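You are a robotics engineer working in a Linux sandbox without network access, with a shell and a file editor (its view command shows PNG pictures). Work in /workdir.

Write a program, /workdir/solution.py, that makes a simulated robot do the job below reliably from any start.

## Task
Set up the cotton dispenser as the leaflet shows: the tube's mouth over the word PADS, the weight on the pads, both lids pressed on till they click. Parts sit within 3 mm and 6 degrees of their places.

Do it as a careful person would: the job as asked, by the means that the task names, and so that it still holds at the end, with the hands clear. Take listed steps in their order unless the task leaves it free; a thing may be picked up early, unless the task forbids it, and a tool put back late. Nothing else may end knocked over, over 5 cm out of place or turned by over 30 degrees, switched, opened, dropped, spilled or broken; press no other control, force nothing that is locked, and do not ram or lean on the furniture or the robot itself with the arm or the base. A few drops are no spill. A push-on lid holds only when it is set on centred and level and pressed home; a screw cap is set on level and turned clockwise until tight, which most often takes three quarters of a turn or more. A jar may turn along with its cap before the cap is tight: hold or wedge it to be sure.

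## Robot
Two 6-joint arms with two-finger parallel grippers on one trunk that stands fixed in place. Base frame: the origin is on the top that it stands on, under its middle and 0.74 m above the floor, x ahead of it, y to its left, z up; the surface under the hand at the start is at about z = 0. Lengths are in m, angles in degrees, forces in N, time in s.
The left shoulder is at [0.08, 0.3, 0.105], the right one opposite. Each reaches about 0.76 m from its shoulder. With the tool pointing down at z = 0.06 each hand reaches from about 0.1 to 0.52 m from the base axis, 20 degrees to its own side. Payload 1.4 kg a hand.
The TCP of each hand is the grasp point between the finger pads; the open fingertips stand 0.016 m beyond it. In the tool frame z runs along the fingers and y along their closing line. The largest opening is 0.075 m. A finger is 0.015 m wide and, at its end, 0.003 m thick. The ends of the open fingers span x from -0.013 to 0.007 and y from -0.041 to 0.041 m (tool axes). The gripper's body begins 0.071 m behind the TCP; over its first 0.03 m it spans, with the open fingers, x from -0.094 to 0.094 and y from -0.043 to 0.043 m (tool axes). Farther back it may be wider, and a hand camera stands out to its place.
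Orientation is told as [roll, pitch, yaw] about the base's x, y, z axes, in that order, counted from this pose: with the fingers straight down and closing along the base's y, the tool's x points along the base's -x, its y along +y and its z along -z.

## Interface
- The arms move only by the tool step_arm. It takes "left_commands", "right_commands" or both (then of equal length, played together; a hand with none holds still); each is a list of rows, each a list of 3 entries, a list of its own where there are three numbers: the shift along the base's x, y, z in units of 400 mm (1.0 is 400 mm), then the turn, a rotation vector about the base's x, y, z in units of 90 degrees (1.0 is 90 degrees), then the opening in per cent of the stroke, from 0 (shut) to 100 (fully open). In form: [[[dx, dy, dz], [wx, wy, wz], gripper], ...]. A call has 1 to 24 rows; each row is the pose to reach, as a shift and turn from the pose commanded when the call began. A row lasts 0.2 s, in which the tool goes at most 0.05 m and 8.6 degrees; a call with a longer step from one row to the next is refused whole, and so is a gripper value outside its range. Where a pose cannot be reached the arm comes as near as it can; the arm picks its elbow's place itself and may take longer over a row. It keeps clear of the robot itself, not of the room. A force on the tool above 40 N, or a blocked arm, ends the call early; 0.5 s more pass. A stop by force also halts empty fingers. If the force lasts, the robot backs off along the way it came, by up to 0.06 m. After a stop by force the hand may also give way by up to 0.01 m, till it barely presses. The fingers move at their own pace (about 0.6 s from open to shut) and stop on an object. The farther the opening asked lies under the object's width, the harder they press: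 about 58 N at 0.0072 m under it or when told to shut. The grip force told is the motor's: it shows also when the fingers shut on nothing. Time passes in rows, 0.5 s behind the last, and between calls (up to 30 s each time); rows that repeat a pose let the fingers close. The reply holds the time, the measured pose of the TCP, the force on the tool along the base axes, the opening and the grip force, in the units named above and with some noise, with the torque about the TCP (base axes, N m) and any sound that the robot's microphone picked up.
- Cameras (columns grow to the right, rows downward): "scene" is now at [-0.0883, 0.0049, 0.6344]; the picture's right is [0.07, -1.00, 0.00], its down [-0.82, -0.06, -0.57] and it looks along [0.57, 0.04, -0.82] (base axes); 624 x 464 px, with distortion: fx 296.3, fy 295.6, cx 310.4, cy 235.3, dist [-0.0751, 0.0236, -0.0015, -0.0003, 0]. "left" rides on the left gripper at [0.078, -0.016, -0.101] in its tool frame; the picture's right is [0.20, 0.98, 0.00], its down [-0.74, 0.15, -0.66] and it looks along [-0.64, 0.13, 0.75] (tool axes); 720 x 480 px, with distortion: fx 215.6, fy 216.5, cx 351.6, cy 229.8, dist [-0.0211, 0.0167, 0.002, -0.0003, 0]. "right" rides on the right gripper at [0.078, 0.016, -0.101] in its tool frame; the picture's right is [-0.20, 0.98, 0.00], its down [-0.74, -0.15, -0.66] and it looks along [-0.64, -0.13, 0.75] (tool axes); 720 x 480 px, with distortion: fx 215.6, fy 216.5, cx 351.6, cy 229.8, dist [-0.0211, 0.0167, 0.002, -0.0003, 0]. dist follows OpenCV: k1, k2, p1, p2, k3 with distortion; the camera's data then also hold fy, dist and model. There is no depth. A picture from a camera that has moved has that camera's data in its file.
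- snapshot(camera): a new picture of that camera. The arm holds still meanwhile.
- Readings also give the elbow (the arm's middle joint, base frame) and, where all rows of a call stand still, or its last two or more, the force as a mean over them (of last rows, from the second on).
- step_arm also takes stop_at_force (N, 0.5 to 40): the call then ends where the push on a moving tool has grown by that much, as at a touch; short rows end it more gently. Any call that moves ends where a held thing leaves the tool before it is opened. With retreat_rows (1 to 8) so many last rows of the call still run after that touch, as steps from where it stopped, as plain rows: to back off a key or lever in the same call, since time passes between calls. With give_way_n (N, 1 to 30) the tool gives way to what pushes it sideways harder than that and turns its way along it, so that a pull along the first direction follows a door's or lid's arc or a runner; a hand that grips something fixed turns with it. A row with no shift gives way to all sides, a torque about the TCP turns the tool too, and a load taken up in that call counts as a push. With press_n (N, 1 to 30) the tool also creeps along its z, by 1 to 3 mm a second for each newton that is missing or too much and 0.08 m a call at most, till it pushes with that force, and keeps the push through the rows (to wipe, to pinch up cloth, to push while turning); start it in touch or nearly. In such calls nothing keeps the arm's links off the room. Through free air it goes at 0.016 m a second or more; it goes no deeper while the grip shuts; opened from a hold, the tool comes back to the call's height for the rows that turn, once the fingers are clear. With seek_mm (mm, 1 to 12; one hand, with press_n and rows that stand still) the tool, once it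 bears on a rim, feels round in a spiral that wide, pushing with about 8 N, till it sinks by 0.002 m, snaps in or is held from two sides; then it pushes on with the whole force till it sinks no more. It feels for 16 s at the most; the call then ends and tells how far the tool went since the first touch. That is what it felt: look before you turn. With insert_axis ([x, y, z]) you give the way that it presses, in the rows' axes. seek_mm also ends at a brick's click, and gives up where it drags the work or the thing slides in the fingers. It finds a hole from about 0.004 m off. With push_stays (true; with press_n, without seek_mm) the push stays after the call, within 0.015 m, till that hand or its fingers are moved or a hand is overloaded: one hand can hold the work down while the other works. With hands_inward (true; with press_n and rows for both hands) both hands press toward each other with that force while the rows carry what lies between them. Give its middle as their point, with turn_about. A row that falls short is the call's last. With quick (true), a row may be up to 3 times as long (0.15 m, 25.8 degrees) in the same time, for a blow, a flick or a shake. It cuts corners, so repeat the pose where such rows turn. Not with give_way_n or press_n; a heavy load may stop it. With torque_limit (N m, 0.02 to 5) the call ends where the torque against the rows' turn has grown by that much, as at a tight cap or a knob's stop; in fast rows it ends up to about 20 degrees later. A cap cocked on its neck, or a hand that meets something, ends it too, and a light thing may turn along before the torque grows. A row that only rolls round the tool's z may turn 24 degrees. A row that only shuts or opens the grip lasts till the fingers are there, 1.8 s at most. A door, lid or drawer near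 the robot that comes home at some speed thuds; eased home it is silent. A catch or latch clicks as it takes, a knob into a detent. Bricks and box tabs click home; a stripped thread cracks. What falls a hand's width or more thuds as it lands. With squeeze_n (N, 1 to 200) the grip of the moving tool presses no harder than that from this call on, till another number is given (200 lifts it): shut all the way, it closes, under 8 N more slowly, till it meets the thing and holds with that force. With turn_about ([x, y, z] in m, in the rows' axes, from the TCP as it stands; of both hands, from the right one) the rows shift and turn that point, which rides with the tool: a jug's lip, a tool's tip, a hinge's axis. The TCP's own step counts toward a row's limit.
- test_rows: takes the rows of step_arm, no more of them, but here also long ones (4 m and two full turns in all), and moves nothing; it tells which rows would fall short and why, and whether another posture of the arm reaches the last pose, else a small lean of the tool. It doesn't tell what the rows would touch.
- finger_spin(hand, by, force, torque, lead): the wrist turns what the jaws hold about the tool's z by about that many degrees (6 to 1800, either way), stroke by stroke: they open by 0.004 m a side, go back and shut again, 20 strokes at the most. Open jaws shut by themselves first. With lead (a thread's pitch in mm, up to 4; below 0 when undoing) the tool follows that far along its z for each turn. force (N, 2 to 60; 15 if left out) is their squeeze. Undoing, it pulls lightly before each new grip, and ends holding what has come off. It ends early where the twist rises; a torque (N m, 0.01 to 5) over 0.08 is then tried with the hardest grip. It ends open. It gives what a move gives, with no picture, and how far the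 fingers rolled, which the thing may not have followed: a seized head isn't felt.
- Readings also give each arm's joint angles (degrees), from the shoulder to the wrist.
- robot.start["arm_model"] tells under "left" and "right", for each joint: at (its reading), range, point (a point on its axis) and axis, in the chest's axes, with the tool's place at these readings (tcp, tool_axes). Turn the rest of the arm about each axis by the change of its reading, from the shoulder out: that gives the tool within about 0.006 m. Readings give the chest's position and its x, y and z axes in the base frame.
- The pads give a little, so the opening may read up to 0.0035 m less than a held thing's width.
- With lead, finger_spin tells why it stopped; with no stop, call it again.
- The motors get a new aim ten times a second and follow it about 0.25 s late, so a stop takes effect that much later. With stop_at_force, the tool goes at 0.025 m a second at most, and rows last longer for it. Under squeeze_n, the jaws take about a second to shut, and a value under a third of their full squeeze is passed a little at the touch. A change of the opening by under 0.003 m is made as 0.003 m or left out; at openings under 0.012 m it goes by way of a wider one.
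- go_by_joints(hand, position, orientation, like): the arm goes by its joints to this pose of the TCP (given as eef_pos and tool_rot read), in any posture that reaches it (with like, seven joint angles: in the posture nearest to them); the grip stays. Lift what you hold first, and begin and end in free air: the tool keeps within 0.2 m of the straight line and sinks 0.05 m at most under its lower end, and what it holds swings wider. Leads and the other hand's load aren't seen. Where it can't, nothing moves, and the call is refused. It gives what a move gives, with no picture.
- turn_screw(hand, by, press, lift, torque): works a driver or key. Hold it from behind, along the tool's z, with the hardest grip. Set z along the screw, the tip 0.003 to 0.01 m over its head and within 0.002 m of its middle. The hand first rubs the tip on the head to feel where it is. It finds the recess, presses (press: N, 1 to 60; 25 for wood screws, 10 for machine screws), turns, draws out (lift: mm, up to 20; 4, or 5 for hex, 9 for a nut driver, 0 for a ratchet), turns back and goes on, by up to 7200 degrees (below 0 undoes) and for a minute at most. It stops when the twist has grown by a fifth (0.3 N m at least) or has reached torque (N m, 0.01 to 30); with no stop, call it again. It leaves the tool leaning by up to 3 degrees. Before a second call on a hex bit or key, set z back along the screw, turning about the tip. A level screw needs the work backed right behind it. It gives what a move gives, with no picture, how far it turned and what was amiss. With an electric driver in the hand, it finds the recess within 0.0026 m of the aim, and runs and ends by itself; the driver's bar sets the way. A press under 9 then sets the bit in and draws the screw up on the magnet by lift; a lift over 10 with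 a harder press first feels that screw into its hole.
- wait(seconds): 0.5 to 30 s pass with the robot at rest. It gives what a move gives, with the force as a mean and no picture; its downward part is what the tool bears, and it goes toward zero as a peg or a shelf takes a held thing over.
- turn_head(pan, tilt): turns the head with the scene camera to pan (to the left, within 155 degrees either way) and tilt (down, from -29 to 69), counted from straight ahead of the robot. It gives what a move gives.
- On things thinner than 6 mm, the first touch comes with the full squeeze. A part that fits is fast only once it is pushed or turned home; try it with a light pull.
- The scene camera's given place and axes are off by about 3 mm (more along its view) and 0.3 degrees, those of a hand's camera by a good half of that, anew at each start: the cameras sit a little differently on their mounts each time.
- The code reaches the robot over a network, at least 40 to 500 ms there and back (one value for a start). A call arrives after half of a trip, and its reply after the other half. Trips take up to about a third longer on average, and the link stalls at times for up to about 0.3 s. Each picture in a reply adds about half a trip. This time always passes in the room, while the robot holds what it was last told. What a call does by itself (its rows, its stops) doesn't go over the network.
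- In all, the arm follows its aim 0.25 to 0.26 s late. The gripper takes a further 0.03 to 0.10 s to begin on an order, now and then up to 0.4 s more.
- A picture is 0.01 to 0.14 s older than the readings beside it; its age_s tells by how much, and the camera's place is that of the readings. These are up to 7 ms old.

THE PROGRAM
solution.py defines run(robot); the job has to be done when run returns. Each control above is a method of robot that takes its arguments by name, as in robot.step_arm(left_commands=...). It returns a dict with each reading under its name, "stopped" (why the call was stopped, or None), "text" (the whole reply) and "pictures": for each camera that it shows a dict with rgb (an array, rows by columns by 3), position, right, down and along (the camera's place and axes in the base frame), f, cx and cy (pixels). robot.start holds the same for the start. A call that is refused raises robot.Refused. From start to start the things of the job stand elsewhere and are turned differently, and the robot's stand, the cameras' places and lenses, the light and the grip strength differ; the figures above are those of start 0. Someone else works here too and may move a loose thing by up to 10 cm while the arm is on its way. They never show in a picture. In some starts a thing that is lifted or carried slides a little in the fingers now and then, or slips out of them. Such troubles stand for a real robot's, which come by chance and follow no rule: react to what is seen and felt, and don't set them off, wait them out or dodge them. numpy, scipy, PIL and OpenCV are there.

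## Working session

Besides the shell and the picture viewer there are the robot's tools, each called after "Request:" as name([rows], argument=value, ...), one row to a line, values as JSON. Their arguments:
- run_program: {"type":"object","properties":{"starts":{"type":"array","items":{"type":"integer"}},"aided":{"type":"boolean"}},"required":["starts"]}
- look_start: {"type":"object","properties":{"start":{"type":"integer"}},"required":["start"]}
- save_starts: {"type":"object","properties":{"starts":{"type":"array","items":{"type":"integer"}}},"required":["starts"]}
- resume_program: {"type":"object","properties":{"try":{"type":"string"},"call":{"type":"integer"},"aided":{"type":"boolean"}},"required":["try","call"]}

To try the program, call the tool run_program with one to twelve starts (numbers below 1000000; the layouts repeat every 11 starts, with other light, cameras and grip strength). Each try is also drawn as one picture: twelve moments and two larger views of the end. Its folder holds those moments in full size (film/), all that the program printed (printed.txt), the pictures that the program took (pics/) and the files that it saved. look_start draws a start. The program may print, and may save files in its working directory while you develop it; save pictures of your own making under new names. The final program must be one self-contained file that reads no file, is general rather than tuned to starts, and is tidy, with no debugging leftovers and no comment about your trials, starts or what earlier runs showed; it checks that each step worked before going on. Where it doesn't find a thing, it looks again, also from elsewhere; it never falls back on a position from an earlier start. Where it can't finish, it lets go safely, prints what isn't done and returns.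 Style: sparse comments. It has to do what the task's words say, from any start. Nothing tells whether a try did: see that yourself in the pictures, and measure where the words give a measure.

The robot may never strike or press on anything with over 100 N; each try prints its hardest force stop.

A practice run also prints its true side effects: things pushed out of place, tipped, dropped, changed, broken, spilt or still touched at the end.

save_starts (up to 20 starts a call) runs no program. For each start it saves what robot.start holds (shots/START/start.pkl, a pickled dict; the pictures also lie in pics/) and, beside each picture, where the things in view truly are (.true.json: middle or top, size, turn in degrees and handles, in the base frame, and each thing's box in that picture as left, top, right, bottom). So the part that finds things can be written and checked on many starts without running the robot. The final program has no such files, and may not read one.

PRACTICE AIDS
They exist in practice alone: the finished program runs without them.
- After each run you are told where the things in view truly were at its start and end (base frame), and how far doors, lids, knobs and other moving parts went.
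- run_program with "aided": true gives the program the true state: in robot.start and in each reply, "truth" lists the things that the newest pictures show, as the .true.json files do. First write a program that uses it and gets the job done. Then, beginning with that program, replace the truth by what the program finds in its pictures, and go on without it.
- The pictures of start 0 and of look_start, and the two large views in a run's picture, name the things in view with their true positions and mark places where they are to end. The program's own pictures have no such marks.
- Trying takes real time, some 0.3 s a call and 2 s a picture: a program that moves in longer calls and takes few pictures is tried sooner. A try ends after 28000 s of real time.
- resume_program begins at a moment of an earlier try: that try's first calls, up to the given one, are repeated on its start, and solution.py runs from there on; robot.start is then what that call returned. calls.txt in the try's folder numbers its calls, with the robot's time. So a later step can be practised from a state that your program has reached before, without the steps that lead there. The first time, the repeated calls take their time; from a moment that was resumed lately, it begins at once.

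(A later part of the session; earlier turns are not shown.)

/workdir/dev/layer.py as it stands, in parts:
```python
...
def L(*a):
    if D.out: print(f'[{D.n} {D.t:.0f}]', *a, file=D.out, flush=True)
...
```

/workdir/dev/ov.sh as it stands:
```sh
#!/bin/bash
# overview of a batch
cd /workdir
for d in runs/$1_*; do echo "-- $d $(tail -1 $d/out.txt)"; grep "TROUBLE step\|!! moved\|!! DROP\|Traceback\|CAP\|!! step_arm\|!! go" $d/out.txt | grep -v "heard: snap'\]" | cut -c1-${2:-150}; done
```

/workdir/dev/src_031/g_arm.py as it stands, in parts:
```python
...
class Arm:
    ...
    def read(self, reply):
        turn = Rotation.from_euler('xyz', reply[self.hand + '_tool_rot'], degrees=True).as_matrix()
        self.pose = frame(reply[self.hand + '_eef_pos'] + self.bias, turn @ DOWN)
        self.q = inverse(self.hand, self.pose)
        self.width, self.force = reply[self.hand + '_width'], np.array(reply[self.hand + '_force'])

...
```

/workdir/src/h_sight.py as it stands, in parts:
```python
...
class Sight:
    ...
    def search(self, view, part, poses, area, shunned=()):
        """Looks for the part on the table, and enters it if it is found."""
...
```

Request:
run_program(starts=[67,68,69,70,71,72,73,74,75,76,77,78], aided=true)

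```text
start 67: the program ran to its end; ended at 681 s after 334 calls; force stops 0; side effects: none; picture: runs/033_start67/film.png
truly, at the start (base frame, m): dispenser block middle [0.371, 0.115, 0.014], turned -105.0 degrees; pad tube middle [0.374, 0.288, 0.059], turned -59.0 degrees; cotton pad stack middle [0.482, 0.385, 0.033], turned -92.0 degrees; steel weight middle [0.252, 0.285, 0.012], turned -95.0 degrees; square bud jar middle [0.465, -0.215, 0.044], turned -93.0 degrees; cotton bud sheaf middle [0.341, -0.254, 0.037], turned -84.0 degrees; toner bottle middle [0.519, -0.291, 0.053], turned -71.0 degrees; round bamboo lid middle [0.244, 0.366, 0.014], turned -123.0 degrees; square bamboo lid middle [0.211, -0.216, 0.014], turned -116.0 degrees; wipe drawer middle [0.445, -0.372, 0.015], turned -89.0 degrees; wipe drawer middle [0.29, -0.37, 0.015], turned -92.0 degrees; wipe drawer middle [0.285, -0.46, 0.015], turned -88.0 degrees; green unit frame middle [0.388, -0.555, 0.059], turned -90.0 degrees; dispenser leaflet middle [0.58, 0.046, 0.133], turned -93.0 degrees; drawer unit leaflet middle [0.599, -0.645, 0.133], turned -90.0 degrees
truly, at the end (base frame, m): dispenser block middle [0.371, 0.115, 0.014], turned -105.0 degrees; pad tube middle [0.386, 0.175, 0.073], turned -105.0 degrees; cotton pad stack middle [0.387, 0.173, 0.065], turned -121.0 degrees; steel weight middle [0.386, 0.174, 0.109], turned -125.0 degrees; square bud jar middle [0.369, 0.11, 0.058], turned -14.0 degrees; cotton bud sheaf middle [0.369, 0.111, 0.056], turned -37.0 degrees; toner bottle middle [0.354, 0.051, 0.067], turned -106.0 degrees; round bamboo lid middle [0.386, 0.175, 0.139], turned -175.0 degrees; square bamboo lid middle [0.369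, 0.11, 0.109], turned -14.0 degrees
Setback: the toner faces another way.

start 68: the program ran to its end; ended at 624 s after 369 calls; force stops 0; side effects: none; picture: runs/033_start68/film.png
truly, at the start (base frame, m): dispenser block middle [0.321, 0.108, 0.014], turned -58.0 degrees; pad tube middle [0.283, 0.283, 0.059], turned -21.0 degrees; cotton pad stack middle [0.27, 0.399, 0.033], turned -83.0 degrees; steel weight middle [0.18, 0.232, 0.012], turned -78.0 degrees; square bud jar middle [0.403, -0.173, 0.044], turned -67.0 degrees; cotton bud sheaf middle [0.342, -0.294, 0.037], turned -120.0 degrees; toner bottle middle [0.454, -0.24, 0.053], turned -90.0 degrees; round bamboo lid middle [0.182, 0.365, 0.014], turned -102.0 degrees; square bamboo lid middle [0.172, -0.106, 0.014], turned -106.0 degrees; wipe drawer middle [0.445, -0.372, 0.015], turned -89.0 degrees; wipe drawer middle [0.29, -0.37, 0.015], turned -92.0 degrees; wipe drawer middle [0.285, -0.46, 0.015], turned -88.0 degrees; green unit frame middle [0.388, -0.555, 0.059], turned -90.0 degrees; dispenser leaflet middle [0.582, 0.02, 0.133], turned -90.0 degrees; drawer unit leaflet middle [0.599, -0.645, 0.133], turned -90.0 degrees
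truly, at the end (base frame, m): dispenser block middle [0.321, 0.108, 0.014], turned -58.0 degrees; pad tube middle [0.288, 0.161, 0.073], turned -58.0 degrees; cotton pad stack middle [0.288, 0.16, 0.065], turned -179.0 degrees; steel weight middle [0.289, 0.16, 0.109], turned -106.0 degrees; square bud jar middle [0.325, 0.103, 0.058], turned 32.0 degrees; cotton bud sheaf middle [0.324, 0.103, 0.056], turned -22.0 degrees; toner bottle middle [0.356, 0.051, 0.067], turned -60.0 degrees; round bamboo lid middle [0.288, 0.161, 0.139], turned 169.0 degrees; square bamboo lid middle [0.325, 0.103, 0.109], turned 33.0 degrees

start 69: the program ran to its end; ended at 549 s after 319 calls; force stops 0; side effects: none; picture: runs/033_start69/film.png
truly, at the start (base frame, m): dispenser block middle [0.342, 0.216, 0.014], turned -88.0 degrees; pad tube middle [0.39, 0.401, 0.059], turned -28.0 degrees; cotton pad stack middle [0.475, 0.393, 0.033], turned -104.0 degrees; steel weight middle [0.186, 0.322, 0.012], turned -54.0 degrees; square bud jar middle [0.358, -0.143, 0.044], turned -87.0 degrees; cotton bud sheaf middle [0.236, -0.147, 0.037], turned -112.0 degrees; toner bottle middle [0.483, -0.199, 0.053], turned -84.0 degrees; square bamboo lid middle [0.25, 0.011, 0.014], turned -84.0 degrees; wipe drawer middle [0.445, -0.272, 0.015], turned -89.0 degrees; wipe drawer middle [0.29, -0.27, 0.015], turned -92.0 degrees; wipe drawer middle [0.285, -0.36, 0.015], turned -88.0 degrees; green unit frame middle [0.388, -0.455, 0.059], turned -90.0 degrees; dispenser leaflet middle [0.548, 0.113, 0.133], turned -85.0 degrees; drawer unit leaflet middle [0.599, -0.545, 0.133], turned -90.0 degrees
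truly, at the end (base frame, m): dispenser block middle [0.342, 0.216, 0.014], turned -88.0 degrees; pad tube middle [0.34, 0.278, 0.073], turned -88.0 degrees; cotton pad stack middle [0.341, 0.279, 0.065], turned -168.0 degrees; steel weight middle [0.341, 0.278, 0.109], turned -104.0 degrees; square bud jar middle [0.342, 0.21, 0.058], turned -88.0 degrees; cotton bud sheaf middle [0.341, 0.21, 0.056], turned -58.0 degrees; toner bottle middle [0.345, 0.15, 0.067], turned -90.0 degrees; round bamboo lid middle [0.34, 0.278, 0.139], turned -158.0 degrees; square bamboo lid middle [0.342, 0.21, 0.109], turned 1.0 degrees

start 70: the program ran to its end; ended at 643 s after 313 calls; force stops 0; side effects: none; picture: runs/033_start70/film.png
truly, at the start (base frame, m): dispenser block middle [0.376, 0.125, 0.014], turned -66.0 degrees; pad tube middle [0.397, 0.295, 0.059], turned -47.0 degrees; cotton pad stack middle [0.335, 0.408, 0.033], turned -104.0 degrees; steel weight middle [0.178, 0.172, 0.012], turned -69.0 degrees; square bud jar middle [0.392, -0.145, 0.044], turned -131.0 degrees; cotton bud sheaf middle [0.263, -0.163, 0.037], turned -111.0 degrees; toner bottle middle [0.442, -0.278, 0.053], turned -95.0 degrees; round bamboo lid middle [0.252, 0.294, 0.014], turned -105.0 degrees; square bamboo lid middle [0.161, -0.125, 0.014], turned -91.0 degrees; wipe drawer middle [0.445, -0.372, 0.015], turned -89.0 degrees; wipe drawer middle [0.29, -0.37, 0.015], turned -92.0 degrees; wipe drawer middle [0.285, -0.46, 0.015], turned -88.0 degrees; dispenser leaflet middle [0.587, 0.097, 0.133], turned -91.0 degrees; green unit frame middle [0.388, -0.555, 0.059], turned -90.0 degrees; drawer unit leaflet middle [0.599, -0.645, 0.133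], turned -90.0 degrees
truly, at the end (base frame, m): dispenser block middle [0.376, 0.125, 0.014], turned -66.0 degrees; pad tube middle [0.35, 0.182, 0.073], turned -67.0 degrees; cotton pad stack middle [0.351, 0.181, 0.065], turned 159.0 degrees; steel weight middle [0.35, 0.182, 0.109], turned -60.0 degrees; square bud jar middle [0.379, 0.119, 0.058], turned -66.0 degrees; cotton bud sheaf middle [0.379, 0.119, 0.056], turned -64.0 degrees; toner bottle middle [0.402, 0.065, 0.067], turned -67.0 degrees; round bamboo lid middle [0.35, 0.182, 0.139], turned -141.0 degrees; square bamboo lid middle [0.379, 0.119, 0.109], turned 24.0 degrees

start 71: the program ran to its end; ended at 557 s after 323 calls; force stops 0; side effects: none; picture: runs/033_start71/film.png
truly, at the start (base frame, m): dispenser block middle [0.335, 0.129, 0.014], turned -97.0 degrees; pad tube middle [0.359, 0.29, 0.059], turned -52.0 degrees; cotton pad stack middle [0.271, 0.336, 0.033], turned -90.0 degrees; steel weight middle [0.164, 0.279, 0.012], turned -51.0 degrees; square bud jar middle [0.344, -0.148, 0.044], turned -88.0 degrees; cotton bud sheaf middle [0.357, -0.246, 0.037], turned -96.0 degrees; toner bottle middle [0.441, -0.25, 0.053], turned -62.0 degrees; square bamboo lid middle [0.142, -0.063, 0.014], turned -90.0 degrees; wipe drawer middle [0.395, -0.372, 0.015], turned -89.0 degrees; wipe drawer middle [0.24, -0.37, 0.015], turned -92.0 degrees; wipe drawer middle [0.235, -0.46, 0.015], turned -88.0 degrees; green unit frame middle [0.338, -0.555, 0.059], turned -90.0 degrees; dispenser leaflet middle [0.529, 0.033, 0.133], turned -93.0 degrees; drawer unit leaflet middle [0.549, -0.645, 0.133], turned -90.0 degrees
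truly, at the end (base frame, m): dispenser block middle [0.335, 0.129, 0.014], turned -97.0 degrees; pad tube middle [0.342, 0.19, 0.073], turned -97.0 degrees; cotton pad stack middle [0.343, 0.189, 0.065], turned -126.0 degrees; steel weight middle [0.342, 0.189, 0.109], turned -118.0 degrees; square bud jar middle [0.334, 0.123, 0.058], turned -6.0 degrees; cotton bud sheaf middle [0.334, 0.122, 0.056], turned -42.0 degrees; toner bottle middle [0.327, 0.063, 0.067], turned -98.0 degrees; round bamboo lid middle [0.342, 0.19, 0.139], turned -177.0 degrees; square bamboo lid middle [0.334, 0.123, 0.109], turned -6.0 degrees

start 72: the program ran to its end; ended at 551 s after 295 calls; force stops 0; side effects: none; picture: runs/033_start72/film.png
truly, at the start (base frame, m): dispenser block middle [0.386, 0.102, 0.014], turned -98.0 degrees; pad tube middle [0.376, 0.277, 0.059], turned -47.0 degrees; cotton pad stack middle [0.339, 0.415, 0.033], turned -74.0 degrees; steel weight middle [0.177, 0.238, 0.012], turned -91.0 degrees; square bud jar middle [0.385, -0.144, 0.044], turned -80.0 degrees; cotton bud sheaf middle [0.416, -0.295, 0.037], turned -59.0 degrees; toner bottle middle [0.505, -0.193, 0.053], turned -54.0 degrees; round bamboo lid middle [0.232, 0.362, 0.014], turned -112.0 degrees; square bamboo lid middle [0.28, -0.154, 0.014], turned -54.0 degrees; wipe drawer middle [0.445, -0.372, 0.015], turned -89.0 degrees; wipe drawer middle [0.29, -0.37, 0.015], turned -92.0 degrees; wipe drawer middle [0.285, -0.46, 0.015], turned -88.0 degrees; green unit frame middle [0.388, -0.555, 0.059], turned -90.0 degrees; dispenser leaflet middle [0.581, 0.127, 0.133], turned -91.0 degrees; drawer unit leaflet middle [0.599, -0.645, 0.133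], turned -90.0 degrees
truly, at the end (base frame, m): dispenser block middle [0.386, 0.102, 0.014], turned -98.0 degrees; pad tube middle [0.395, 0.163, 0.073], turned -99.0 degrees; cotton pad stack middle [0.396, 0.163, 0.065], turned 170.0 degrees; steel weight middle [0.395, 0.163, 0.109], turned -122.0 degrees; square bud jar middle [0.385, 0.095, 0.058], turned -8.0 degrees; cotton bud sheaf middle [0.385, 0.096, 0.056], turned 0.0 degrees; toner bottle middle [0.376, 0.036, 0.067], turned -100.0 degrees; round bamboo lid middle [0.395, 0.163, 0.139], turned 180.0 degrees; square bamboo lid middle [0.385, 0.095, 0.109], turned -8.0 degrees

start 73: the program ran to its end; ended at 1049 s after 548 calls; force stops 0; side effects: none; picture: runs/033_start73/film.png
truly, at the start (base frame, m): dispenser block middle [0.26, 0.273, 0.014], turned -98.0 degrees; pad tube middle [0.423, 0.445, 0.059], turned -75.0 degrees; cotton pad stack middle [0.443, 0.526, 0.033], turned -89.0 degrees; steel weight middle [0.136, 0.383, 0.012], turned -62.0 degrees; square bud jar middle [0.377, 0.034, 0.044], turned -82.0 degrees; cotton bud sheaf middle [0.157, -0.078, 0.037], turned -119.0 degrees; toner bottle middle [0.365, -0.134, 0.053], turned -108.0 degrees; round bamboo lid middle [0.231, 0.459, 0.014], turned -114.0 degrees; square bamboo lid middle [0.12, 0.003, 0.014], turned -80.0 degrees; wipe drawer middle [0.395, -0.222, 0.015], turned -89.0 degrees; green unit frame middle [0.338, -0.405, 0.059], turned -90.0 degrees; wipe drawer middle [0.235, -0.31, 0.015], turned -88.0 degrees; wipe drawer middle [0.24, -0.22, 0.015], turned -92.0 degrees; drawer unit leaflet middle [0.549, -0.495, 0.133], turned -90.0 degrees
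truly, at the end (base frame, m): dispenser block middle [0.26, 0.273, 0.014], turned -98.0 degrees; pad tube middle [0.268, 0.334, 0.073], turned -99.0 degrees; cotton pad stack middle [0.269, 0.335, 0.065], turned -112.0 degrees; steel weight middle [0.268, 0.334, 0.109], turned -130.0 degrees; square bud jar middle [0.26, 0.268, 0.058], turned -7.0 degrees; cotton bud sheaf middle [0.259, 0.267, 0.056], turned 2.0 degrees; toner bottle middle [0.251, 0.207, 0.067], turned -98.0 degrees; round bamboo lid middle [0.268, 0.334, 0.139], turned -144.0 degrees; square bamboo lid middle [0.26, 0.268, 0.109], turned -8.0 degrees
Setback: the weight is nowhere to be seen.
Setback: the weight is nowhere to be seen.
Setback: the weight is nowhere to be seen.

start 74: the program ran to its end; ended at 435 s after 248 calls; force stops 0; side effects: none; picture: runs/033_start74/film.png
truly, at the start (base frame, m): dispenser block middle [0.297, 0.122, 0.014], turned -59.0 degrees; pad tube middle [0.36, 0.294, 0.059], turned -78.0 degrees; cotton pad stack middle [0.325, 0.404, 0.033], turned -63.0 degrees; steel weight middle [0.256, 0.283, 0.012], turned -93.0 degrees; square bud jar middle [0.472, -0.101, 0.044], turned -97.0 degrees; cotton bud sheaf middle [0.314, -0.282, 0.037], turned -113.0 degrees; toner bottle middle [0.454, -0.233, 0.053], turned -85.0 degrees; round bamboo lid middle [0.166, 0.307, 0.014], turned -82.0 degrees; square bamboo lid middle [0.333, -0.173, 0.014], turned -52.0 degrees; wipe drawer middle [0.445, -0.372, 0.015], turned -89.0 degrees; wipe drawer middle [0.29, -0.37, 0.015], turned -92.0 degrees; dispenser leaflet middle [0.556, 0.182, 0.133], turned -89.0 degrees; wipe drawer middle [0.285, -0.46, 0.015], turned -88.0 degrees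; green unit frame middle [0.388, -0.555, 0.059], turned -90.0 degrees; drawer unit leaflet middle [0.599, -0.645, 0.133], turned -90.0 degrees
truly, at the end (base frame, m): dispenser block middle [0.297, 0.122, 0.014], turned -59.0 degrees; pad tube middle [0.266, 0.176, 0.073], turned -61.0 degrees; cotton pad stack middle [0.265, 0.177, 0.065], turned -175.0 degrees; steel weight middle [0.265, 0.176, 0.109], turned -131.0 degrees; square bud jar middle [0.472, -0.101, 0.044], turned -97.0 degrees; cotton bud sheaf middle [0.314, -0.282, 0.037], turned -113.0 degrees; toner bottle middle [0.454, -0.233, 0.053], turned -85.0 degrees; round bamboo lid middle [0.266, 0.175, 0.14], turned -165.0 degrees; square bamboo lid middle [0.333, -0.173, 0.014], turned -52.0 degrees
Setback: the round lid did not click.
Setback: the round lid did not click.
Setback: the round lid did not click.
Setback: the round lid did not click.
Not done: round lid, jar, bud sheaf, square lid, toner.

start 75: the program ran to its end; ended at 626 s after 333 calls; force stops 0; side effects: none; picture: runs/033_start75/film.png
truly, at the start (base frame, m): dispenser block middle [0.39, 0.106, 0.014], turned -81.0 degrees; pad tube middle [0.459, 0.312, 0.059], turned -52.0 degrees; cotton pad stack middle [0.269, 0.415, 0.033], turned -114.0 degrees; steel weight middle [0.206, 0.197, 0.012], turned -128.0 degrees; square bud jar middle [0.424, -0.131, 0.044], turned -115.0 degrees; cotton bud sheaf middle [0.198, -0.226, 0.037], turned -75.0 degrees; toner bottle middle [0.448, -0.254, 0.053], turned -84.0 degrees; round bamboo lid middle [0.162, 0.31, 0.014], turned -76.0 degrees; square bamboo lid middle [0.255, -0.121, 0.014], turned -101.0 degrees; wipe drawer middle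 [0.445, -0.372, 0.015], turned -89.0 degrees; wipe drawer middle [0.29, -0.37, 0.015], turned -92.0 degrees; wipe drawer middle [0.285, -0.46, 0.015], turned -88.0 degrees; green unit frame middle [0.388, -0.555, 0.059], turned -90.0 degrees; dispenser leaflet middle [0.594, 0.025, 0.133], turned -88.0 degrees; drawer unit leaflet middle [0.599, -0.645, 0.133], turned -90.0 degrees
truly, at the end (base frame, m): dispenser block middle [0.39, 0.106, 0.014], turned -81.0 degrees; pad tube middle [0.381, 0.166, 0.073], turned -82.0 degrees; cotton pad stack middle [0.382, 0.165, 0.065], turned 134.0 degrees; steel weight middle [0.38, 0.167, 0.109], turned -134.0 degrees; square bud jar middle [0.391, 0.1, 0.058], turned -81.0 degrees; cotton bud sheaf middle [0.39, 0.102, 0.056], turned -7.0 degrees; toner bottle middle [0.4, 0.04, 0.067], turned -83.0 degrees; round bamboo lid middle [0.381, 0.166, 0.139], turned -158.0 degrees; square bamboo lid middle [0.391, 0.1, 0.109], turned 9.0 degrees
Setback: the left arm was stopped (stopped in row 8 (left hand): the held thing left the tool; the commanded pose is now the measured one).

start 76: the program ran to its end; ended at 612 s after 350 calls; force stops 0; side effects: none; picture: runs/033_start76/film.png
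truly, at the start (base frame, m): dispenser block middle [0.282, 0.125, 0.014], turned -93.0 degrees; pad tube middle [0.407, 0.309, 0.059], turned -85.0 degrees; cotton pad stack middle [0.415, 0.411, 0.033], turned -81.0 degrees; steel weight middle [0.205, 0.303, 0.012], turned -117.0 degrees; square bud jar middle [0.344, -0.14, 0.044], turned -95.0 degrees; cotton bud sheaf middle [0.145, -0.234, 0.037], turned -104.0 degrees; toner bottle middle [0.359, -0.217, 0.053], turned -65.0 degrees; round bamboo lid middle [0.217, 0.417, 0.014], turned -52.0 degrees; square bamboo lid middle [0.199, -0.135, 0.014], turned -54.0 degrees; wipe drawer middle [0.395, -0.322, 0.015], turned -89.0 degrees; wipe drawer middle [0.24, -0.32, 0.015], turned -92.0 degrees; wipe drawer middle [0.235, -0.41, 0.015], turned -88.0 degrees; green unit frame middle [0.338, -0.505, 0.059], turned -90.0 degrees; dispenser leaflet middle [0.525, 0.03, 0.133], turned -97.0 degrees; drawer unit leaflet middle [0.549, -0.595, 0.133], turned -90.0 degrees
truly, at the end (base frame, m): dispenser block middle [0.282, 0.125, 0.014], turned -93.0 degrees; pad tube middle [0.285, 0.187, 0.073], turned -94.0 degrees; cotton pad stack middle [0.284, 0.187, 0.065], turned -128.0 degrees; steel weight middle [0.284, 0.188, 0.109], turned 179.0 degrees; square bud jar middle [0.281, 0.119, 0.058], turned -3.0 degrees; cotton bud sheaf middle [0.281, 0.12, 0.056], turned -63.0 degrees; toner bottle middle [0.279, 0.059, 0.067], turned -94.0 degrees; round bamboo lid middle [0.285, 0.187, 0.139], turned -138.0 degrees; square bamboo lid middle [0.281, 0.119, 0.109], turned -3.0 degrees

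start 77: the program ran to its end; ended at 603 s after 353 calls; force stops 0; side effects: none; picture: runs/033_start77/film.png
truly, at the start (base frame, m): dispenser block middle [0.355, 0.114, 0.014], turned -121.0 degrees; pad tube middle [0.324, 0.285, 0.059], turned -24.0 degrees; cotton pad stack middle [0.234, 0.347, 0.033], turned -112.0 degrees; steel weight middle [0.168, 0.183, 0.012], turned -74.0 degrees; square bud jar middle [0.499, -0.148, 0.044], turned -88.0 degrees; cotton bud sheaf middle [0.426, -0.297, 0.037], turned -82.0 degrees; toner bottle middle [0.511, -0.257, 0.053], turned -64.0 degrees; square bamboo lid middle [0.207, -0.197, 0.014], turned -89.0 degrees; wipe drawer middle [0.445, -0.372, 0.015], turned -89.0 degrees; wipe drawer middle [0.29, -0.37, 0.015], turned -92.0 degrees; wipe drawer middle [0.285, -0.46, 0.015], turned -88.0 degrees; dispenser leaflet middle [0.595, 0.116, 0.133], turned -93.0 degrees; green unit frame middle [0.388, -0.555, 0.059], turned -90.0 degrees; drawer unit leaflet middle [0.599, -0.645, 0.133], turned -90.0 degrees
truly, at the end (base frame, m): dispenser block middle [0.355, 0.114, 0.014], turned -121.0 degrees; pad tube middle [0.386, 0.167, 0.073], turned -122.0 degrees; cotton pad stack middle [0.386, 0.166, 0.065], turned -166.0 degrees; steel weight middle [0.386, 0.167, 0.109], turned -76.0 degrees; square bud jar middle [0.351, 0.109, 0.058], turned -31.0 degrees; cotton bud sheaf middle [0.351, 0.108, 0.056], turned -28.0 degrees; toner bottle middle [0.32, 0.057, 0.067], turned -123.0 degrees; round bamboo lid middle [0.386, 0.167, 0.139], turned 177.0 degrees; square bamboo lid middle [0.351, 0.109, 0.109], turned -31.0 degrees

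start 78: the program ran to its end; ended at 527 s after 307 calls; force stops 0; side effects: none; picture: runs/033_start78/film.png
truly, at the start (base frame, m): dispenser block middle [0.371, 0.115, 0.014], turned -105.0 degrees; pad tube middle [0.374, 0.288, 0.059], turned -59.0 degrees; cotton pad stack middle [0.482, 0.385, 0.033], turned -92.0 degrees; steel weight middle [0.252, 0.285, 0.012], turned -95.0 degrees; square bud jar middle [0.465, -0.215, 0.044], turned -93.0 degrees; cotton bud sheaf middle [0.341, -0.254, 0.037], turned -84.0 degrees; toner bottle middle [0.519, -0.291, 0.053], turned -71.0 degrees; round bamboo lid middle [0.244, 0.366, 0.014], turned -123.0 degrees; square bamboo lid middle [0.211, -0.216, 0.014], turned -116.0 degrees; wipe drawer middle [0.445, -0.372, 0.015], turned -89.0 degrees; wipe drawer middle [0.29, -0.37, 0.015], turned -92.0 degrees; wipe drawer middle [0.285, -0.46, 0.015], turned -88.0 degrees; green unit frame middle [0.388, -0.555, 0.059], turned -90.0 degrees; dispenser leaflet middle [0.58, 0.046, 0.133], turned -93.0 degrees; drawer unit leaflet middle [0.599, -0.645, 0.133], turned -90.0 degrees
truly, at the end (base frame, m): dispenser block middle [0.371, 0.115, 0.014], turned -105.0 degrees; pad tube middle [0.386, 0.175, 0.073], turned -105.0 degrees; cotton pad stack middle [0.386, 0.173, 0.065], turned -121.0 degrees; steel weight middle [0.386, 0.174, 0.109], turned -125.0 degrees; square bud jar middle [0.37, 0.109, 0.058], turned -14.0 degrees; cotton bud sheaf middle [0.369, 0.11, 0.056], turned -36.0 degrees; toner bottle middle [0.354, 0.051, 0.067], turned -106.0 degrees; round bamboo lid middle [0.386, 0.175, 0.139], turned -176.0 degrees; square bamboo lid middle [0.37, 0.109,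 0.109], turned -14.0 degrees
```

```bash
cd /workdir && dev/ov.sh 033; grep -n "== press\|bow\|TROUBLE\|true in block" runs/033_start74/out.txt | tail -60 | cut -c1-200
```

```text
-- runs/033_start67 [334 681] END real 963s
[288 586] TROUBLE step the toner faces another way
-- runs/033_start68 [369 624] END real 977s
-- runs/033_start69 [319 548] END real 864s
-- runs/033_start70 [313 643] END real 925s
-- runs/033_start71 [323 557] END real 888s
-- runs/033_start72 [295 551] END real 880s
-- runs/033_start73 [548 1049] END real 1396s
-- runs/033_start74 [248 435] END real 668s
[189 325] TROUBLE step the round lid did not click
[205 355] TROUBLE step the round lid did not click
[226 393] TROUBLE step the round lid did not click
[243 425] TROUBLE step the round lid did not click
-- runs/033_start75 [333 626] END real 942s
[35 95] !! step_arm ['stopped in row 8 (left hand): the held thing left the tool; the commanded pose is now the measured one']
[35 95] TROUBLE step the left arm was stopped (stopped in row 8 (left hand): the held thing left the tool; the commanded pose is now the measured one)
-- runs/033_start76 [350 612] END real 963s
-- runs/033_start77 [353 603] END real 951s
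-- runs/033_start78 [307 527] END real 838s
131:[32 83]    bow 1.17 push 0 moved [-0.05  1.01  0.04 -0.03  0.12 -0.  ] F [ 0.5 -0.7  0. ]
154:[49 110]    bow 2.18 push 0 moved [ 0.05  2.   -0.02 -0.04  0.02  0.01] F [ 2.2 -2.9 -0.2]
164:[54 116] == true in block [-63.3  -0.5  59. ] yaw -1.0 est in home [-61.74  -0.69  14.53   0.44   0.39   0.1 ]
183:[62 127]    bow 1.69 push 0 moved [ 0.05  1.65 -0.1   0.06 -0.18 -0.15] F [-0.9  0.9 -1.2]
215:[86 169]    bow 1.83 push 0 moved [-0.17  1.8   0.01 -0.04  0.19  0.07] F [ 1.7  0.1 -0.6]
229:[92 178] == true in block [-64.1   0.   51. ] yaw 0.0 est in home [ -0.35  -0.07  17.05  -0.01  -0.6  -52.74]
252:[105 198]    bow 2.14 push 0 moved [-0.01  2.3  -0.02  0.05  0.04 -0.01] F [ 2.4 -0.2 -0.5]
276:[120 221]    bow 2.60 push 0 moved [-0.15  2.36 -0.02 -0.04  0.14  0.13] F [ 2.7 -0.6 -1.1]
290:[126 229] == true in block [-63.3  -0.5  95. ] yaw -0.0 est in home [-0.46 -0.28 84.24  0.08  0.02 22.62]
320:[145 261]    bow 1.38 push 0 moved [-0.09  1.06 -0.08  0.02  0.07  0.09] F [1.6 0.3 0.7]
341:[157 277]    bow 2.24 push 0 moved [-0.11  2.2  -0.1   0.16  0.04  0.04] F [ 2.4  0.3 -1.5]
362:[170 297]    bow 2.93 push 0 moved [ 0.1   2.86 -0.05  0.04  0.17  0.06] F [ 2.1 -0.7 -1.3]
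364:[171 299]    bow 0.84 push 0 moved [ 0.12  0.3   0.07 -0.06 -0.03 -0.01] F [-0.1  0.3  0.8]
374:[175 303] == true in block [-62.8   0.4 126. ] yaw 0.0 est in home [  0.55   0.23 111.38  -0.02  -0.02 -22.03]
375:[175 303] == press round lid real 513s
389:[185 318]    bow 0.30 push 9 moved [-0.12  0.03  0.02 -0.05  0.    0.02] F [-0.4 -0.1  1.1]
390:[186 320]    bow 0.30 push 14 moved [-0.12  0.03 -0.02  0.1   0.09  0.02] F [-1.7  1.6 -0.1]
391:[187 321]    bow 0.30 push 19 moved [-0.04 -0.01  0.03 -0.02 -0.01 -0.06] F [ 0.1 -0.1  3.6]
392:[188 323]    bow 0.30 push 24 moved [ 0.11  0.09 -0.1   0.1  -0.11 -0.01] F [0.8 0.5 3. ]
393:[189 325]    bow 0.30 push 29 moved [-0.03  0.12 -0.12  0.1  -0.    0.04] F [-1.1  1.7  0.6]
394:[189 325] TROUBLE press the round lid did not click
395:[189 325] TROUBLE step the round lid did not click
400:[194 335] == press round lid real 552s
411:[201 347]    bow 0.30 push 9 moved [ 0.05  0.06 -0.    0.04 -0.01 -0.04] F [-0.4 -0.3  2.8]
412:[202 349]    bow 0.30 push 14 moved [ 0.02  0.11 -0.09  0.08 -0.01 -0.02] F [-0.8 -0.4  2.3]
413:[203 351]    bow 0.30 push 19 moved [ 0.07  0.13 -0.11  0.08 -0.    0.03] F [-1.8 -1.2  0.6]
414:[204 353]    bow 0.30 push 24 moved [-0.1   0.19 -0.16  0.17 -0.02  0.  ] F [-3.   1.6 -1.5]
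415:[205 355]    bow 0.30 push 29 moved [ 0.07 -0.03  0.03  0.    0.    0.03] F [ 1.2 -0.8  3.5]
416:[205 355] TROUBLE press the round lid did not click
417:[205 355] TROUBLE step the round lid did not click
422:[210 365] == press round lid real 587s
436:[221 384]    bow 0.70 push 0 moved [ 0.17  0.11  0.17 -0.08 -0.12 -0.07] F [0.  0.1 1.9]
438:[222 386]    bow 0.30 push 9 moved [ 0.02  0.1  -0.06  0.06  0.    0.08] F [-0.5 -0.9  4.4]
439:[223 388]    bow 0.30 push 14 moved [ 0.05 -0.    0.    0.   -0.01 -0.05] F [-1.2 -0.5  3.6]
440:[224 390]    bow 0.30 push 19 moved [-0.02  0.01 -0.01 -0.    0.    0.02] F [-1.5 -0.4  1.9]
441:[225 391]    bow 0.30 push 24 moved [-0.04  0.11 -0.07  0.06 -0.    0.04] F [-0.3 -0.1  4. ]
442:[226 393]    bow 0.30 push 29 moved [-0.11  0.12 -0.13  0.11  0.1   0.01] F [-1.8  0.2  2.4]
443:[226 393] TROUBLE press the round lid did not click
444:[226 393] TROUBLE step the round lid did not click
449:[231 403] == press round lid real 632s
459:[238 416]    bow 0.66 push 0 moved [ 0.03  0.21  0.01 -0.02 -0.    0.07] F [ 1.9 -1.7  2.6]
461:[239 417]    bow 0.30 push 9 moved [ 0.15  0.09 -0.05  0.06 -0.01 -0.04] F [-0.9 -0.3  2.8]
462:[240 419]    bow 0.30 push 14 moved [-0.12  0.04 -0.03 -0.    0.    0.02] F [-2.4  1.2  0.2]
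463:[241 421]    bow 0.30 push 19 moved [-0.17  0.08 -0.07  0.08  0.    0.07] F [ 0.4 -0.2  4.7]
464:[242 423]    bow 0.30 push 24 moved [ 0.05 -0.    0.    0.   -0.01 -0.05] F [ 0.2 -0.3  4.2]
465:[243 425]    bow 0.30 push 29 moved [ 0.12  0.29 -0.22  0.23 -0.02 -0.01] F [ 0.5 -0.7  4.7]
466:[243 425] TROUBLE press the round lid did not click
467:[243 425] TROUBLE step the round lid did not click
```

View /workdir/runs/033_start74/film.png

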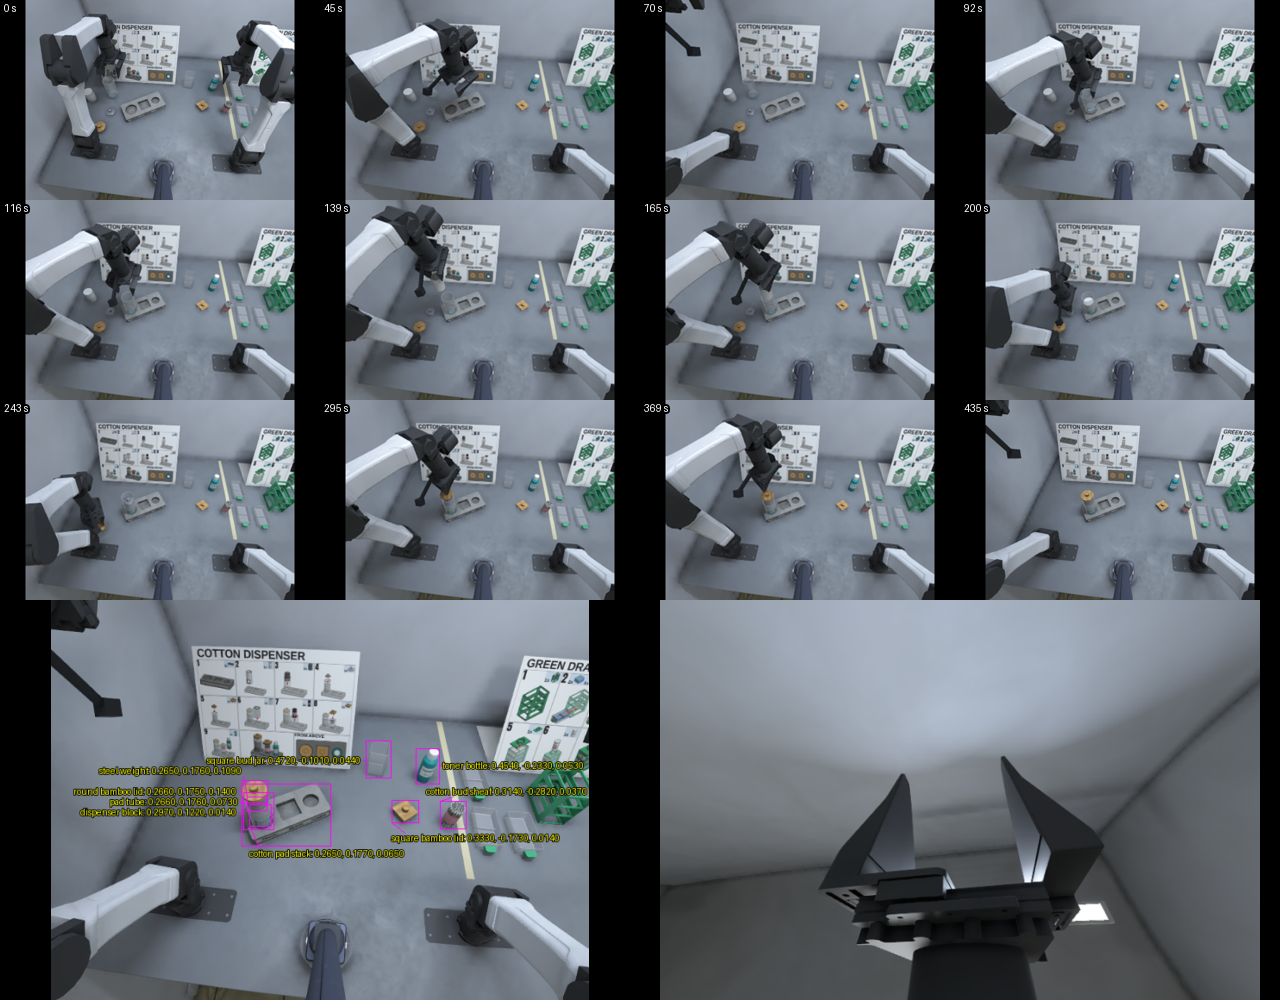

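```bash
cd /workdir && sed -n 341,415p runs/033_start74/out.txt | cut -c1-220
```

```text
[157 277]    bow 2.24 push 0 moved [-0.11  2.2  -0.1   0.16  0.04  0.04] F [ 2.4  0.3 -1.5]
[157 277]   lower rest [-0.3  -0.07  0.25  0.15  1.67  0.7 ]
[159 280]    grip (0, 40) width 16.2 37.3
[160 282]    follow left to [  1. -28.  47. -36.   7.  26.] miss [-0.09 -0.28  0.44 -0.16 -0.   -0.01] mm [-1.2 -0.3 -1.3] F [ 0.3  1.4 -1.1]
[160 282] == insert round lid real 481s
[163 288]    follow left to [-30. -13.  12. -17.  -1.   5.] miss [ 0.21  0.09 -0.51  0.05  0.1  -0.08] mm [1.9 0.3 2.1] F [-0.9  0.8 -0.6]
[164 288]     obs left block True q0.64 s1 n162 d [-0.5 -0.7 -0.7 -0.1  0.1 -0.1] err [2.4 4.3 0.1] 0.2
[164 288]     obs left tube True q0.63 s2 n125 d [ 0.4  0.  -0.2 -0.  -0.1 -0.1] err [1.2 3.2 1.5] 1.2
[164 288]     obs left round lid True q0.69 s2 n83 q0.69 s1 n85 d [ 0.5 -1.1 -0.4 -0.3 -0.3  0. ] err [2.  3.1 0.8] -0.0
[165 291]    follow left to [-30. -14.  15. -18.  -1.   5.] miss [-0.07 -0.28  0.14  0.19 -0.04  0.09] mm [-1.6  0.4  0.3] F [-0.2  0.4 -0.9]
[166 293]    stroke [ 0  0  1 -1 -1  0] by [ 0.    0.    0.85 -0.97  0.14  0.  ] miss [-0.    0.08 -0.08  0.13 -0.01  0.1 ]
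[166 293]   trim [ 0.97  0.02 -5.7  -0.7  -1.36  0.  ] -> [ 0.29  0.01 -2.11 -0.31 -0.5  -0.12]
[167 293]     obs left block True q0.66 s1 n167 d [ 0.4  0.2 -0.  -0.  -0.   0.1] err [2.4 4.3 0.1] 0.2
[167 293]     obs left tube True q0.64 s1 n118 d [ 0.2  0.1  0.  -0.  -0.  -0.1] err [1.2 3.2 1.5] 1.2
[167 293]     obs left round lid True q0.69 s0 n84 q0.68 s0 n84 d [ 0.1 -0.1 -0.2 -0.1 -0.1  0. ] err [2.  3.9 0.4] -0.0
[168 295]    follow left to [-30. -13.  15. -18.  -1.   5.] miss [-0.07 -0.13 -0.08  0.13  0.03  0.18] mm [-0.5 -0.1  0.8] F [-2.4  0.9 -2.3]
[168 295]   trim [-0.29  0.56 -6.44 -0.75 -1.37 -0.11] -> [-0.29  0.56 -6.44 -0.75 -1.37 -0.11]
[169 295]     obs left block True q0.64 s1 n169 d [-0.1  0.2 -0.1  0.   0.   0. ] err [2.4 4.3 0.1] 0.2
[169 295]     obs left tube True q0.66 s0 n120 d [ 0.1  0.   0.1 -0.  -0.  -0. ] err [1.2 3.2 1.6] 1.2
[169 295]     obs left round lid True q0.67 s0 n84 q0.66 s0 n84 d [ 0.  -0.  -0.1 -0.1 -0.   0. ] err [2.8 3.  1. ] 0.0
[169 295]   trim [-0.14  0.7  -6.47 -0.64 -1.36 -0.12] -> [-0.14  0.7  -6.47 -0.64 -1.36 -0.12]
[170 297]    bow 2.93 push 0 moved [ 0.1   2.86 -0.05  0.04  0.17  0.06] F [ 2.1 -0.7 -1.3]
[170 297]   lower rest [ 1.15 -0.14  0.1   1.34  2.3   0.32]
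[171 299]    bow 0.84 push 0 moved [ 0.12  0.3   0.07 -0.06 -0.03 -0.01] F [-0.1  0.3  0.8]
[171 299]   lower rest [1.5  0.16 1.46 1.46 2.57 0.41]
[172 299]     obs left block True q0.62 s0 n165 d [ 0.2 -0.2  0.1 -0.  -0.   0. ] err [2.4 4.3 0.1] 0.2
[172 299]     obs left tube True q0.65 s3 n111 d [ 0.2  0.1  0.3  0.1  0.1 -0.1] err [1.3 3.2 1.6] 1.2
[172 299]     obs left round lid True q0.74 s0 n85 q0.74 s0 n86 d [ 0.1 -0.  -0.   0.  -0.1 -0. ] err [2.4 3.7 0.6] 0.0
[173 300]    grip (0.024,) width 24.1 0.1
[174 303]    follow left to [-30.  -9.   7. -12.  -0.   5.] miss [-0.11 -0.02  0.42 -0.4   0.    0.01] mm [ 0.1 -0.6 -1.7] F [-1.2  0.7 -1.5]
[175 303]     obs left block True q0.60 s1 n166 d [-0.5 -0.2 -0.2 -0.   0.1  0. ] err [2.4 4.3 0.1] 0.2
[175 303]     obs left tube True q0.57 s1 n103 d [ 0.2  0.   0.1  0.  -0.  -0. ] err [1.3 3.2 1.6] 1.2
[175 303]     obs left round lid True q0.79 s1 n105 d [ 0.5 -0.4  0.7 -0.   0.  -0. ] err [2.  2.8 1. ] -0.0
[175 303] == true in block [-62.8   0.4 126. ] yaw 0.0 est in home [  0.55   0.23 111.38  -0.02  -0.02 -22.03]
[175 303] == press round lid real 513s
[176 304]    grip (0,) width 0.9 0.2
[178 307]    follow left to [-29.  -5.   4.  -8.  -1.   4.] miss [ 0.18  0.48 -0.13 -0.16  0.41  0.43] mm [ 2.4  0.5 -1.3] F [ 1.7 -0.3  0.4]
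[179 307]     obs left block True q0.53 s3 n159 d [-0.  -0.2 -0.5 -0.  -0.1 -0.2] err [2.4 4.3 0.1] 0.2
[179 307]     obs left tube True q0.55 s6 n113 d [-0.2 -0.3 -0.5 -0.1 -0.2  0.1] err [1.3 3.2 1.6] 1.2
[179 307]     obs left round lid True q0.77 s2 n95 d [-0.2 -0.3  0.1  0.1 -0.   0. ] err [2.1 2.7 1.5] -0.0
[180 309]    follow left to [-30.  -7.   9. -11.  -1.   4.] miss [-0.17  0.08 -0.27 -0.09  0.21  0.21] mm [ 1.1 -0.9  0.8] F [ 0.1 -0.2  0.1]
[181 311]    stroke [ 0  0  1  0 -1  0] by [0.   0.   0.65 0.   0.1  0.  ] miss [ 0.02 -0.03  0.31 -0.01  0.32 -0.01]
[182 312] !! step_arm ['heard: snap']
[182 312]    stroke [ 0  0  0 -1 -1  0] by [ 0.    0.    0.   -0.35 -0.35  0.  ] miss [ 0.1  -0.04  0.02  0.36  0.25 -0.  ]
[183 314]    stroke [ 0  0  0 -1 -1  0] by [ 0.    0.    0.   -0.39 -0.39  0.  ] miss [ 0.01  0.05 -0.07  0.38  0.19 -0.01]
[184 316]    stroke [ 0  0  0 -1 -1  0] by [ 0.    0.    0.   -0.31 -0.22  0.  ] miss [-0.08  0.02  0.    0.18  0.13  0.07]
[184 316]   trim [-2.53  1.82 -5.72 -0.75 -0.96 -0.05] -> [ 0.64 -0.4  -1.7  -0.65 -0.72 -0.16]
[184 316]   lower rest [-1.07  0.64  1.7   0.43  0.33  0.16]
[185 318]    bow 0.30 push 9 moved [-0.12  0.03  0.02 -0.05  0.    0.02] F [-0.4 -0.1  1.1]
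[186 320]    bow 0.30 push 14 moved [-0.12  0.03 -0.02  0.1   0.09  0.02] F [-1.7  1.6 -0.1]
[187 321]    bow 0.30 push 19 moved [-0.04 -0.01  0.03 -0.02 -0.01 -0.06] F [ 0.1 -0.1  3.6]
[188 323]    bow 0.30 push 24 moved [ 0.11  0.09 -0.1   0.1  -0.11 -0.01] F [0.8 0.5 3. ]
[189 325]    bow 0.30 push 29 moved [-0.03  0.12 -0.12  0.1  -0.    0.04] F [-1.1  1.7  0.6]
[189 325] TROUBLE press the round lid did not click
[189 325] TROUBLE step the round lid did not click
[189 325] == recover None real 542s
[191 329]    follow left to [-30. -10.   1.  -7.  -1.   4.] miss [-0.01 -0.02 -0.43 -0.59 -0.18 -0.05] mm [ 2.8 -2.2  2.3] F [2.3 0.1 1.5]
[194 335]    follow left to [ -0. -38.  -9. -50.  -0.   0.] miss [-0.3  -0.3  -0.61 -0.28 -0.09  0.14] mm [-4.3 -1.5  6.2] F [0.5 3.  3.1]
[194 335] == step round lid real 552s
[194 335] == press round lid real 552s
[194 335]    grip (0,) width 0.9 0.1
[196 340]    follow left to [-30.  -6.   5.  -8.  -2.   5.] miss [-0.13  0.08  0.34 -0.25 -0.37  0.32] mm [-0.8 -1.7 -1.7] F [-0.3 -0.6  0. ]
[197 340]     obs left block True q0.62 s1 n163 d [-0.1  0.4 -0.3  0.  -0.1  0.1] err [2.4 4.3 0.1] 0.2
[197 340]     obs left tube True q0.54 s5 n102 d [ 0.5  0.2  0.2 -0.   0.1 -0.2] err [1.3 4.2 1.6] 1.2
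[197 340]     obs left round lid True q0.80 s1 n92 d [ 0.2  0.2 -0.5 -0.1 -0.  -0. ] err [2.2 3.7 1.3] -0.0
[198 342]    follow left to [-29.  -6.   9. -11.  -2.   4.] miss [ 0.11 -0.06 -0.06 -0.39 -0.26  0.03] mm [ 1.4 -1.2  0.5] F [ 2.3 -0.4  0.1]
[199 344]    stroke [ 0  0  1  0  0 -1] by [0.   0.   0.73 0.   0.   0.07] miss [ 0.07  0.04  0.17  0.05 -0.02  0.27]
[200 346]    stroke [ 0  0  0 -1  0  0] by [ 0.    0.    0.   -0.23  0.    0.  ] miss [ 0.18 -0.03  0.05  0.02  0.02  0.02]
[200 346]   trim [-3.06  1.62 -5.45 -0.27 -0.9  -0.19] -> [-0.16 -0.85 -1.35 -0.07 -0.69 -0.79]
[200 346]   lower rest [-0.18  1.04  1.35 -0.11  0.37  0.79]
[201 347]    bow 0.30 push 9 moved [ 0.05  0.06 -0.    0.04 -0.01 -0.04] F [-0.4 -0.3  2.8]
[202 349]    bow 0.30 push 14 moved [ 0.02  0.11 -0.09  0.08 -0.01 -0.02] F [-0.8 -0.4  2.3]
[203 351]    bow 0.30 push 19 moved [ 0.07  0.13 -0.11  0.08 -0.    0.03] F [-1.8 -1.2  0.6]
[204 353]    bow 0.30 push 24 moved [-0.1   0.19 -0.16  0.17 -0.02  0.  ] F [-3.   1.6 -1.5]
[205 355]    bow 0.30 push 29 moved [ 0.07 -0.03  0.03  0.    0.    0.03] F [ 1.2 -0.8  3.5]
```

```bash
cd /workdir && cat > dev/ps.py <<'EOF'
import sys,glob,re
for run in sys.argv[1:]:
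  for d in sorted(glob.glob(f'/workdir/runs/{run}_*')):
    try: L=open(d+'/out.txt').read().split('\n')
    except Exception: continue
    out=[]
    for i,l in enumerate(L):
        if '== press' in l:
            name=l.split('press ')[1].split(' real')[0]; last=None; q=None; res='NO'
            for k in range(i+1,len(L)):
                m=L[k]
                if 'follow' in m and last is None: q=re.search(r'follow (\w+) to (\[.*?\])',m).groups()
                if 'snap' in m: res='snap'
                if 'bow' in m and 'push 0' not in m: last=re.search(r'push (\d+)',m).group(1)
                if '==' in m or 'TROUBLE' in m: break
            out.append(f"{name[:2]} {res} {last} {q[0][0]}{re.sub(r'[. ]+',' ',q[1])}" if q else name)
    print(d.split('/')[-1],' | '.join(out))
EOF
python dev/ps.py 029 030 032 033
```

```text
029_start40 
029_start41 
029_start42 
029_start43 
029_start44 
029_start45 
029_start46 
029_start47 
029_start48 
029_start49 
029_start50 
029_start51 
030_start40 ro snap 14 l[ 10 -16 16 -12 -6 -22 ] | sq snap 14 l[ -9 -15 22 -16 0 4 ]
030_start41 ro snap 14 l[-30 -6 9 -11 -3 -3 ] | sq snap 9 l[-37 6 3 -16 -6 -26 ]
030_start42 ro snap 9 l[-23 17 -17 -10 0 -1 ] | sq snap 9 l[-31 26 -23 -13 0 0 ]
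030_start43 ro snap 14 l[-29 -4 5 -12 6 21 ] | sq snap 9 l[-41 3 5 -18 7 41 ]
030_start44 ro snap 9 l[-23 19 -19 -9 1 -1 ] | sq snap 9 l[-34 18 -11 -16 1 -5 ]
030_start45 ro snap 9 l[-21 17 -18 -10 -0 -1 ] | sq snap 9 l[-32 18 -12 -17 4 25 ]
030_start46 ro snap 14 l[-31 2 0 -8 -5 -10 ] | sq snap 14 l[-36 15 -8 -13 -5 -13 ]
030_start47 ro snap 14 l[ -4 -0 3 -14 -6 -26 ] | sq snap 9 l[-17 6 3 -17 1 2 ]
030_start48 ro snap 9 l[-22 7 -5 -15 -4 -7 ] | sq snap 14 l[-29 24 -19 -12 -3 0 ]
030_start49 ro snap 14 l[-20 7 -5 -12 -4 -9 ] | sq snap 9 l[-32 11 -3 -18 -4 -5 ]
030_start50 ro snap 9 l[-23 19 -20 -11 1 -1 ] | sq snap 14 l[-33 23 -19 -15 5 23 ]
032_start55 ro snap 14 l[-23 19 -20 -9 1 -1 ] | sq snap 14 l[-34 17 -10 -16 1 -5 ]
032_start56 ro snap 9 l[-21 17 -17 -11 -0 0 ] | sq snap 9 l[-32 19 -13 -17 -2 -11 ]
032_start57 ro snap 9 l[-30 -2 4 -13 -6 -11 ] | sq snap 9 l[-37 15 -9 -13 -6 -19 ]
032_start58 ro snap 14 l[ -4 -1 4 -15 -6 -26 ] | sq snap 14 l[-17 7 3 -17 -0 -5 ]
032_start59 ro snap 9 l[-22 7 -5 -15 -5 -15 ] | sq snap 9 l[-29 24 -19 -12 -2 7 ]
032_start60 ro snap 9 l[-20 6 -3 -13 -4 -9 ] | sq snap 9 l[-32 11 -3 -17 -8 -34 ]
032_start61 ro snap 9 l[-23 19 -21 -10 2 5 ] | sq snap 9 l[-33 24 -20 -15 6 29 ]
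032_start62 ro snap 14 l[ 9 -11 12 -9 -0 1 ] | sq snap 14 l[-10 -14 22 -15 -2 -10 ]
032_start63 ro snap 9 l[-30 -7 9 -11 -1 4 ] | sq snap 9 l[-36 6 3 -18 -3 -4 ]
032_start64 ro snap 9 l[-23 16 -16 -11 -0 -1 ] | sq snap 9 l[-31 25 -22 -14 2 8 ]
032_start65 ro snap 9 l[-28 -4 5 -11 6 29 ] | sq snap 14 l[-40 2 6 -18 7 41 ]
032_start66 ro snap 14 l[-22 14 -14 -13 -6 -31 ] | sq snap 9 l[-33 17 -10 -16 4 17 ]
033_start67 ro snap 14 l[-21 17 -17 -11 -0 -0 ] | sq snap 14 l[-31 19 -13 -17 -0 3 ]
033_start68 ro snap 14 l[-30 -3 5 -14 -6 -11 ] | sq snap 9 l[-36 11 -3 -16 -11 -42 ]
033_start69 ro snap 9 l[ -4 -0 3 -14 -6 -26 ] | sq snap 14 l[-17 6 3 -17 -0 -5 ]
033_start70 ro snap 14 l[-22 7 -5 -14 -4 -7 ] | sq snap 9 l[-29 19 -13 -18 -1 7 ]
033_start71 ro snap 9 l[-20 6 -4 -13 -4 -9 ] | sq snap 9 l[-32 11 -3 -16 -9 -41 ]
033_start72 ro snap 14 l[-23 19 -20 -11 2 5 ] | sq snap 14 l[-33 23 -20 -14 7 37 ]
033_start73 ro snap 14 l[ 10 -12 13 -10 0 1 ] | sq snap 14 l[ -9 -15 22 -16 -1 -4 ]
033_start74 ro snap 29 l[-30 -7 9 -11 -1 4 ] | ro NO 29 l[-29 -6 9 -11 -2 4 ] | ro NO 29 l[-29 -6 8 -11 -2 4 ] | ro NO 29 l[-29 -6 9 -11 -2 4 ]
033_start75 ro snap 9 l[-23 17 -17 -10 0 -1 ] | sq snap 9 l[-31 26 -22 -14 0 1 ]
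033_start76 ro snap 9 l[-29 -4 5 -11 6 29 ] | sq snap 14 l[-41 3 5 -18 7 41 ]
033_start77 ro snap 9 l[-22 15 -14 -13 -6 -31 ] | sq snap 9 l[-34 17 -11 -16 4 9 ]
033_start78 ro snap 9 l[-21 17 -17 -10 -0 -1 ] | sq snap 9 l[-32 19 -13 -17 -1 -4 ]
```

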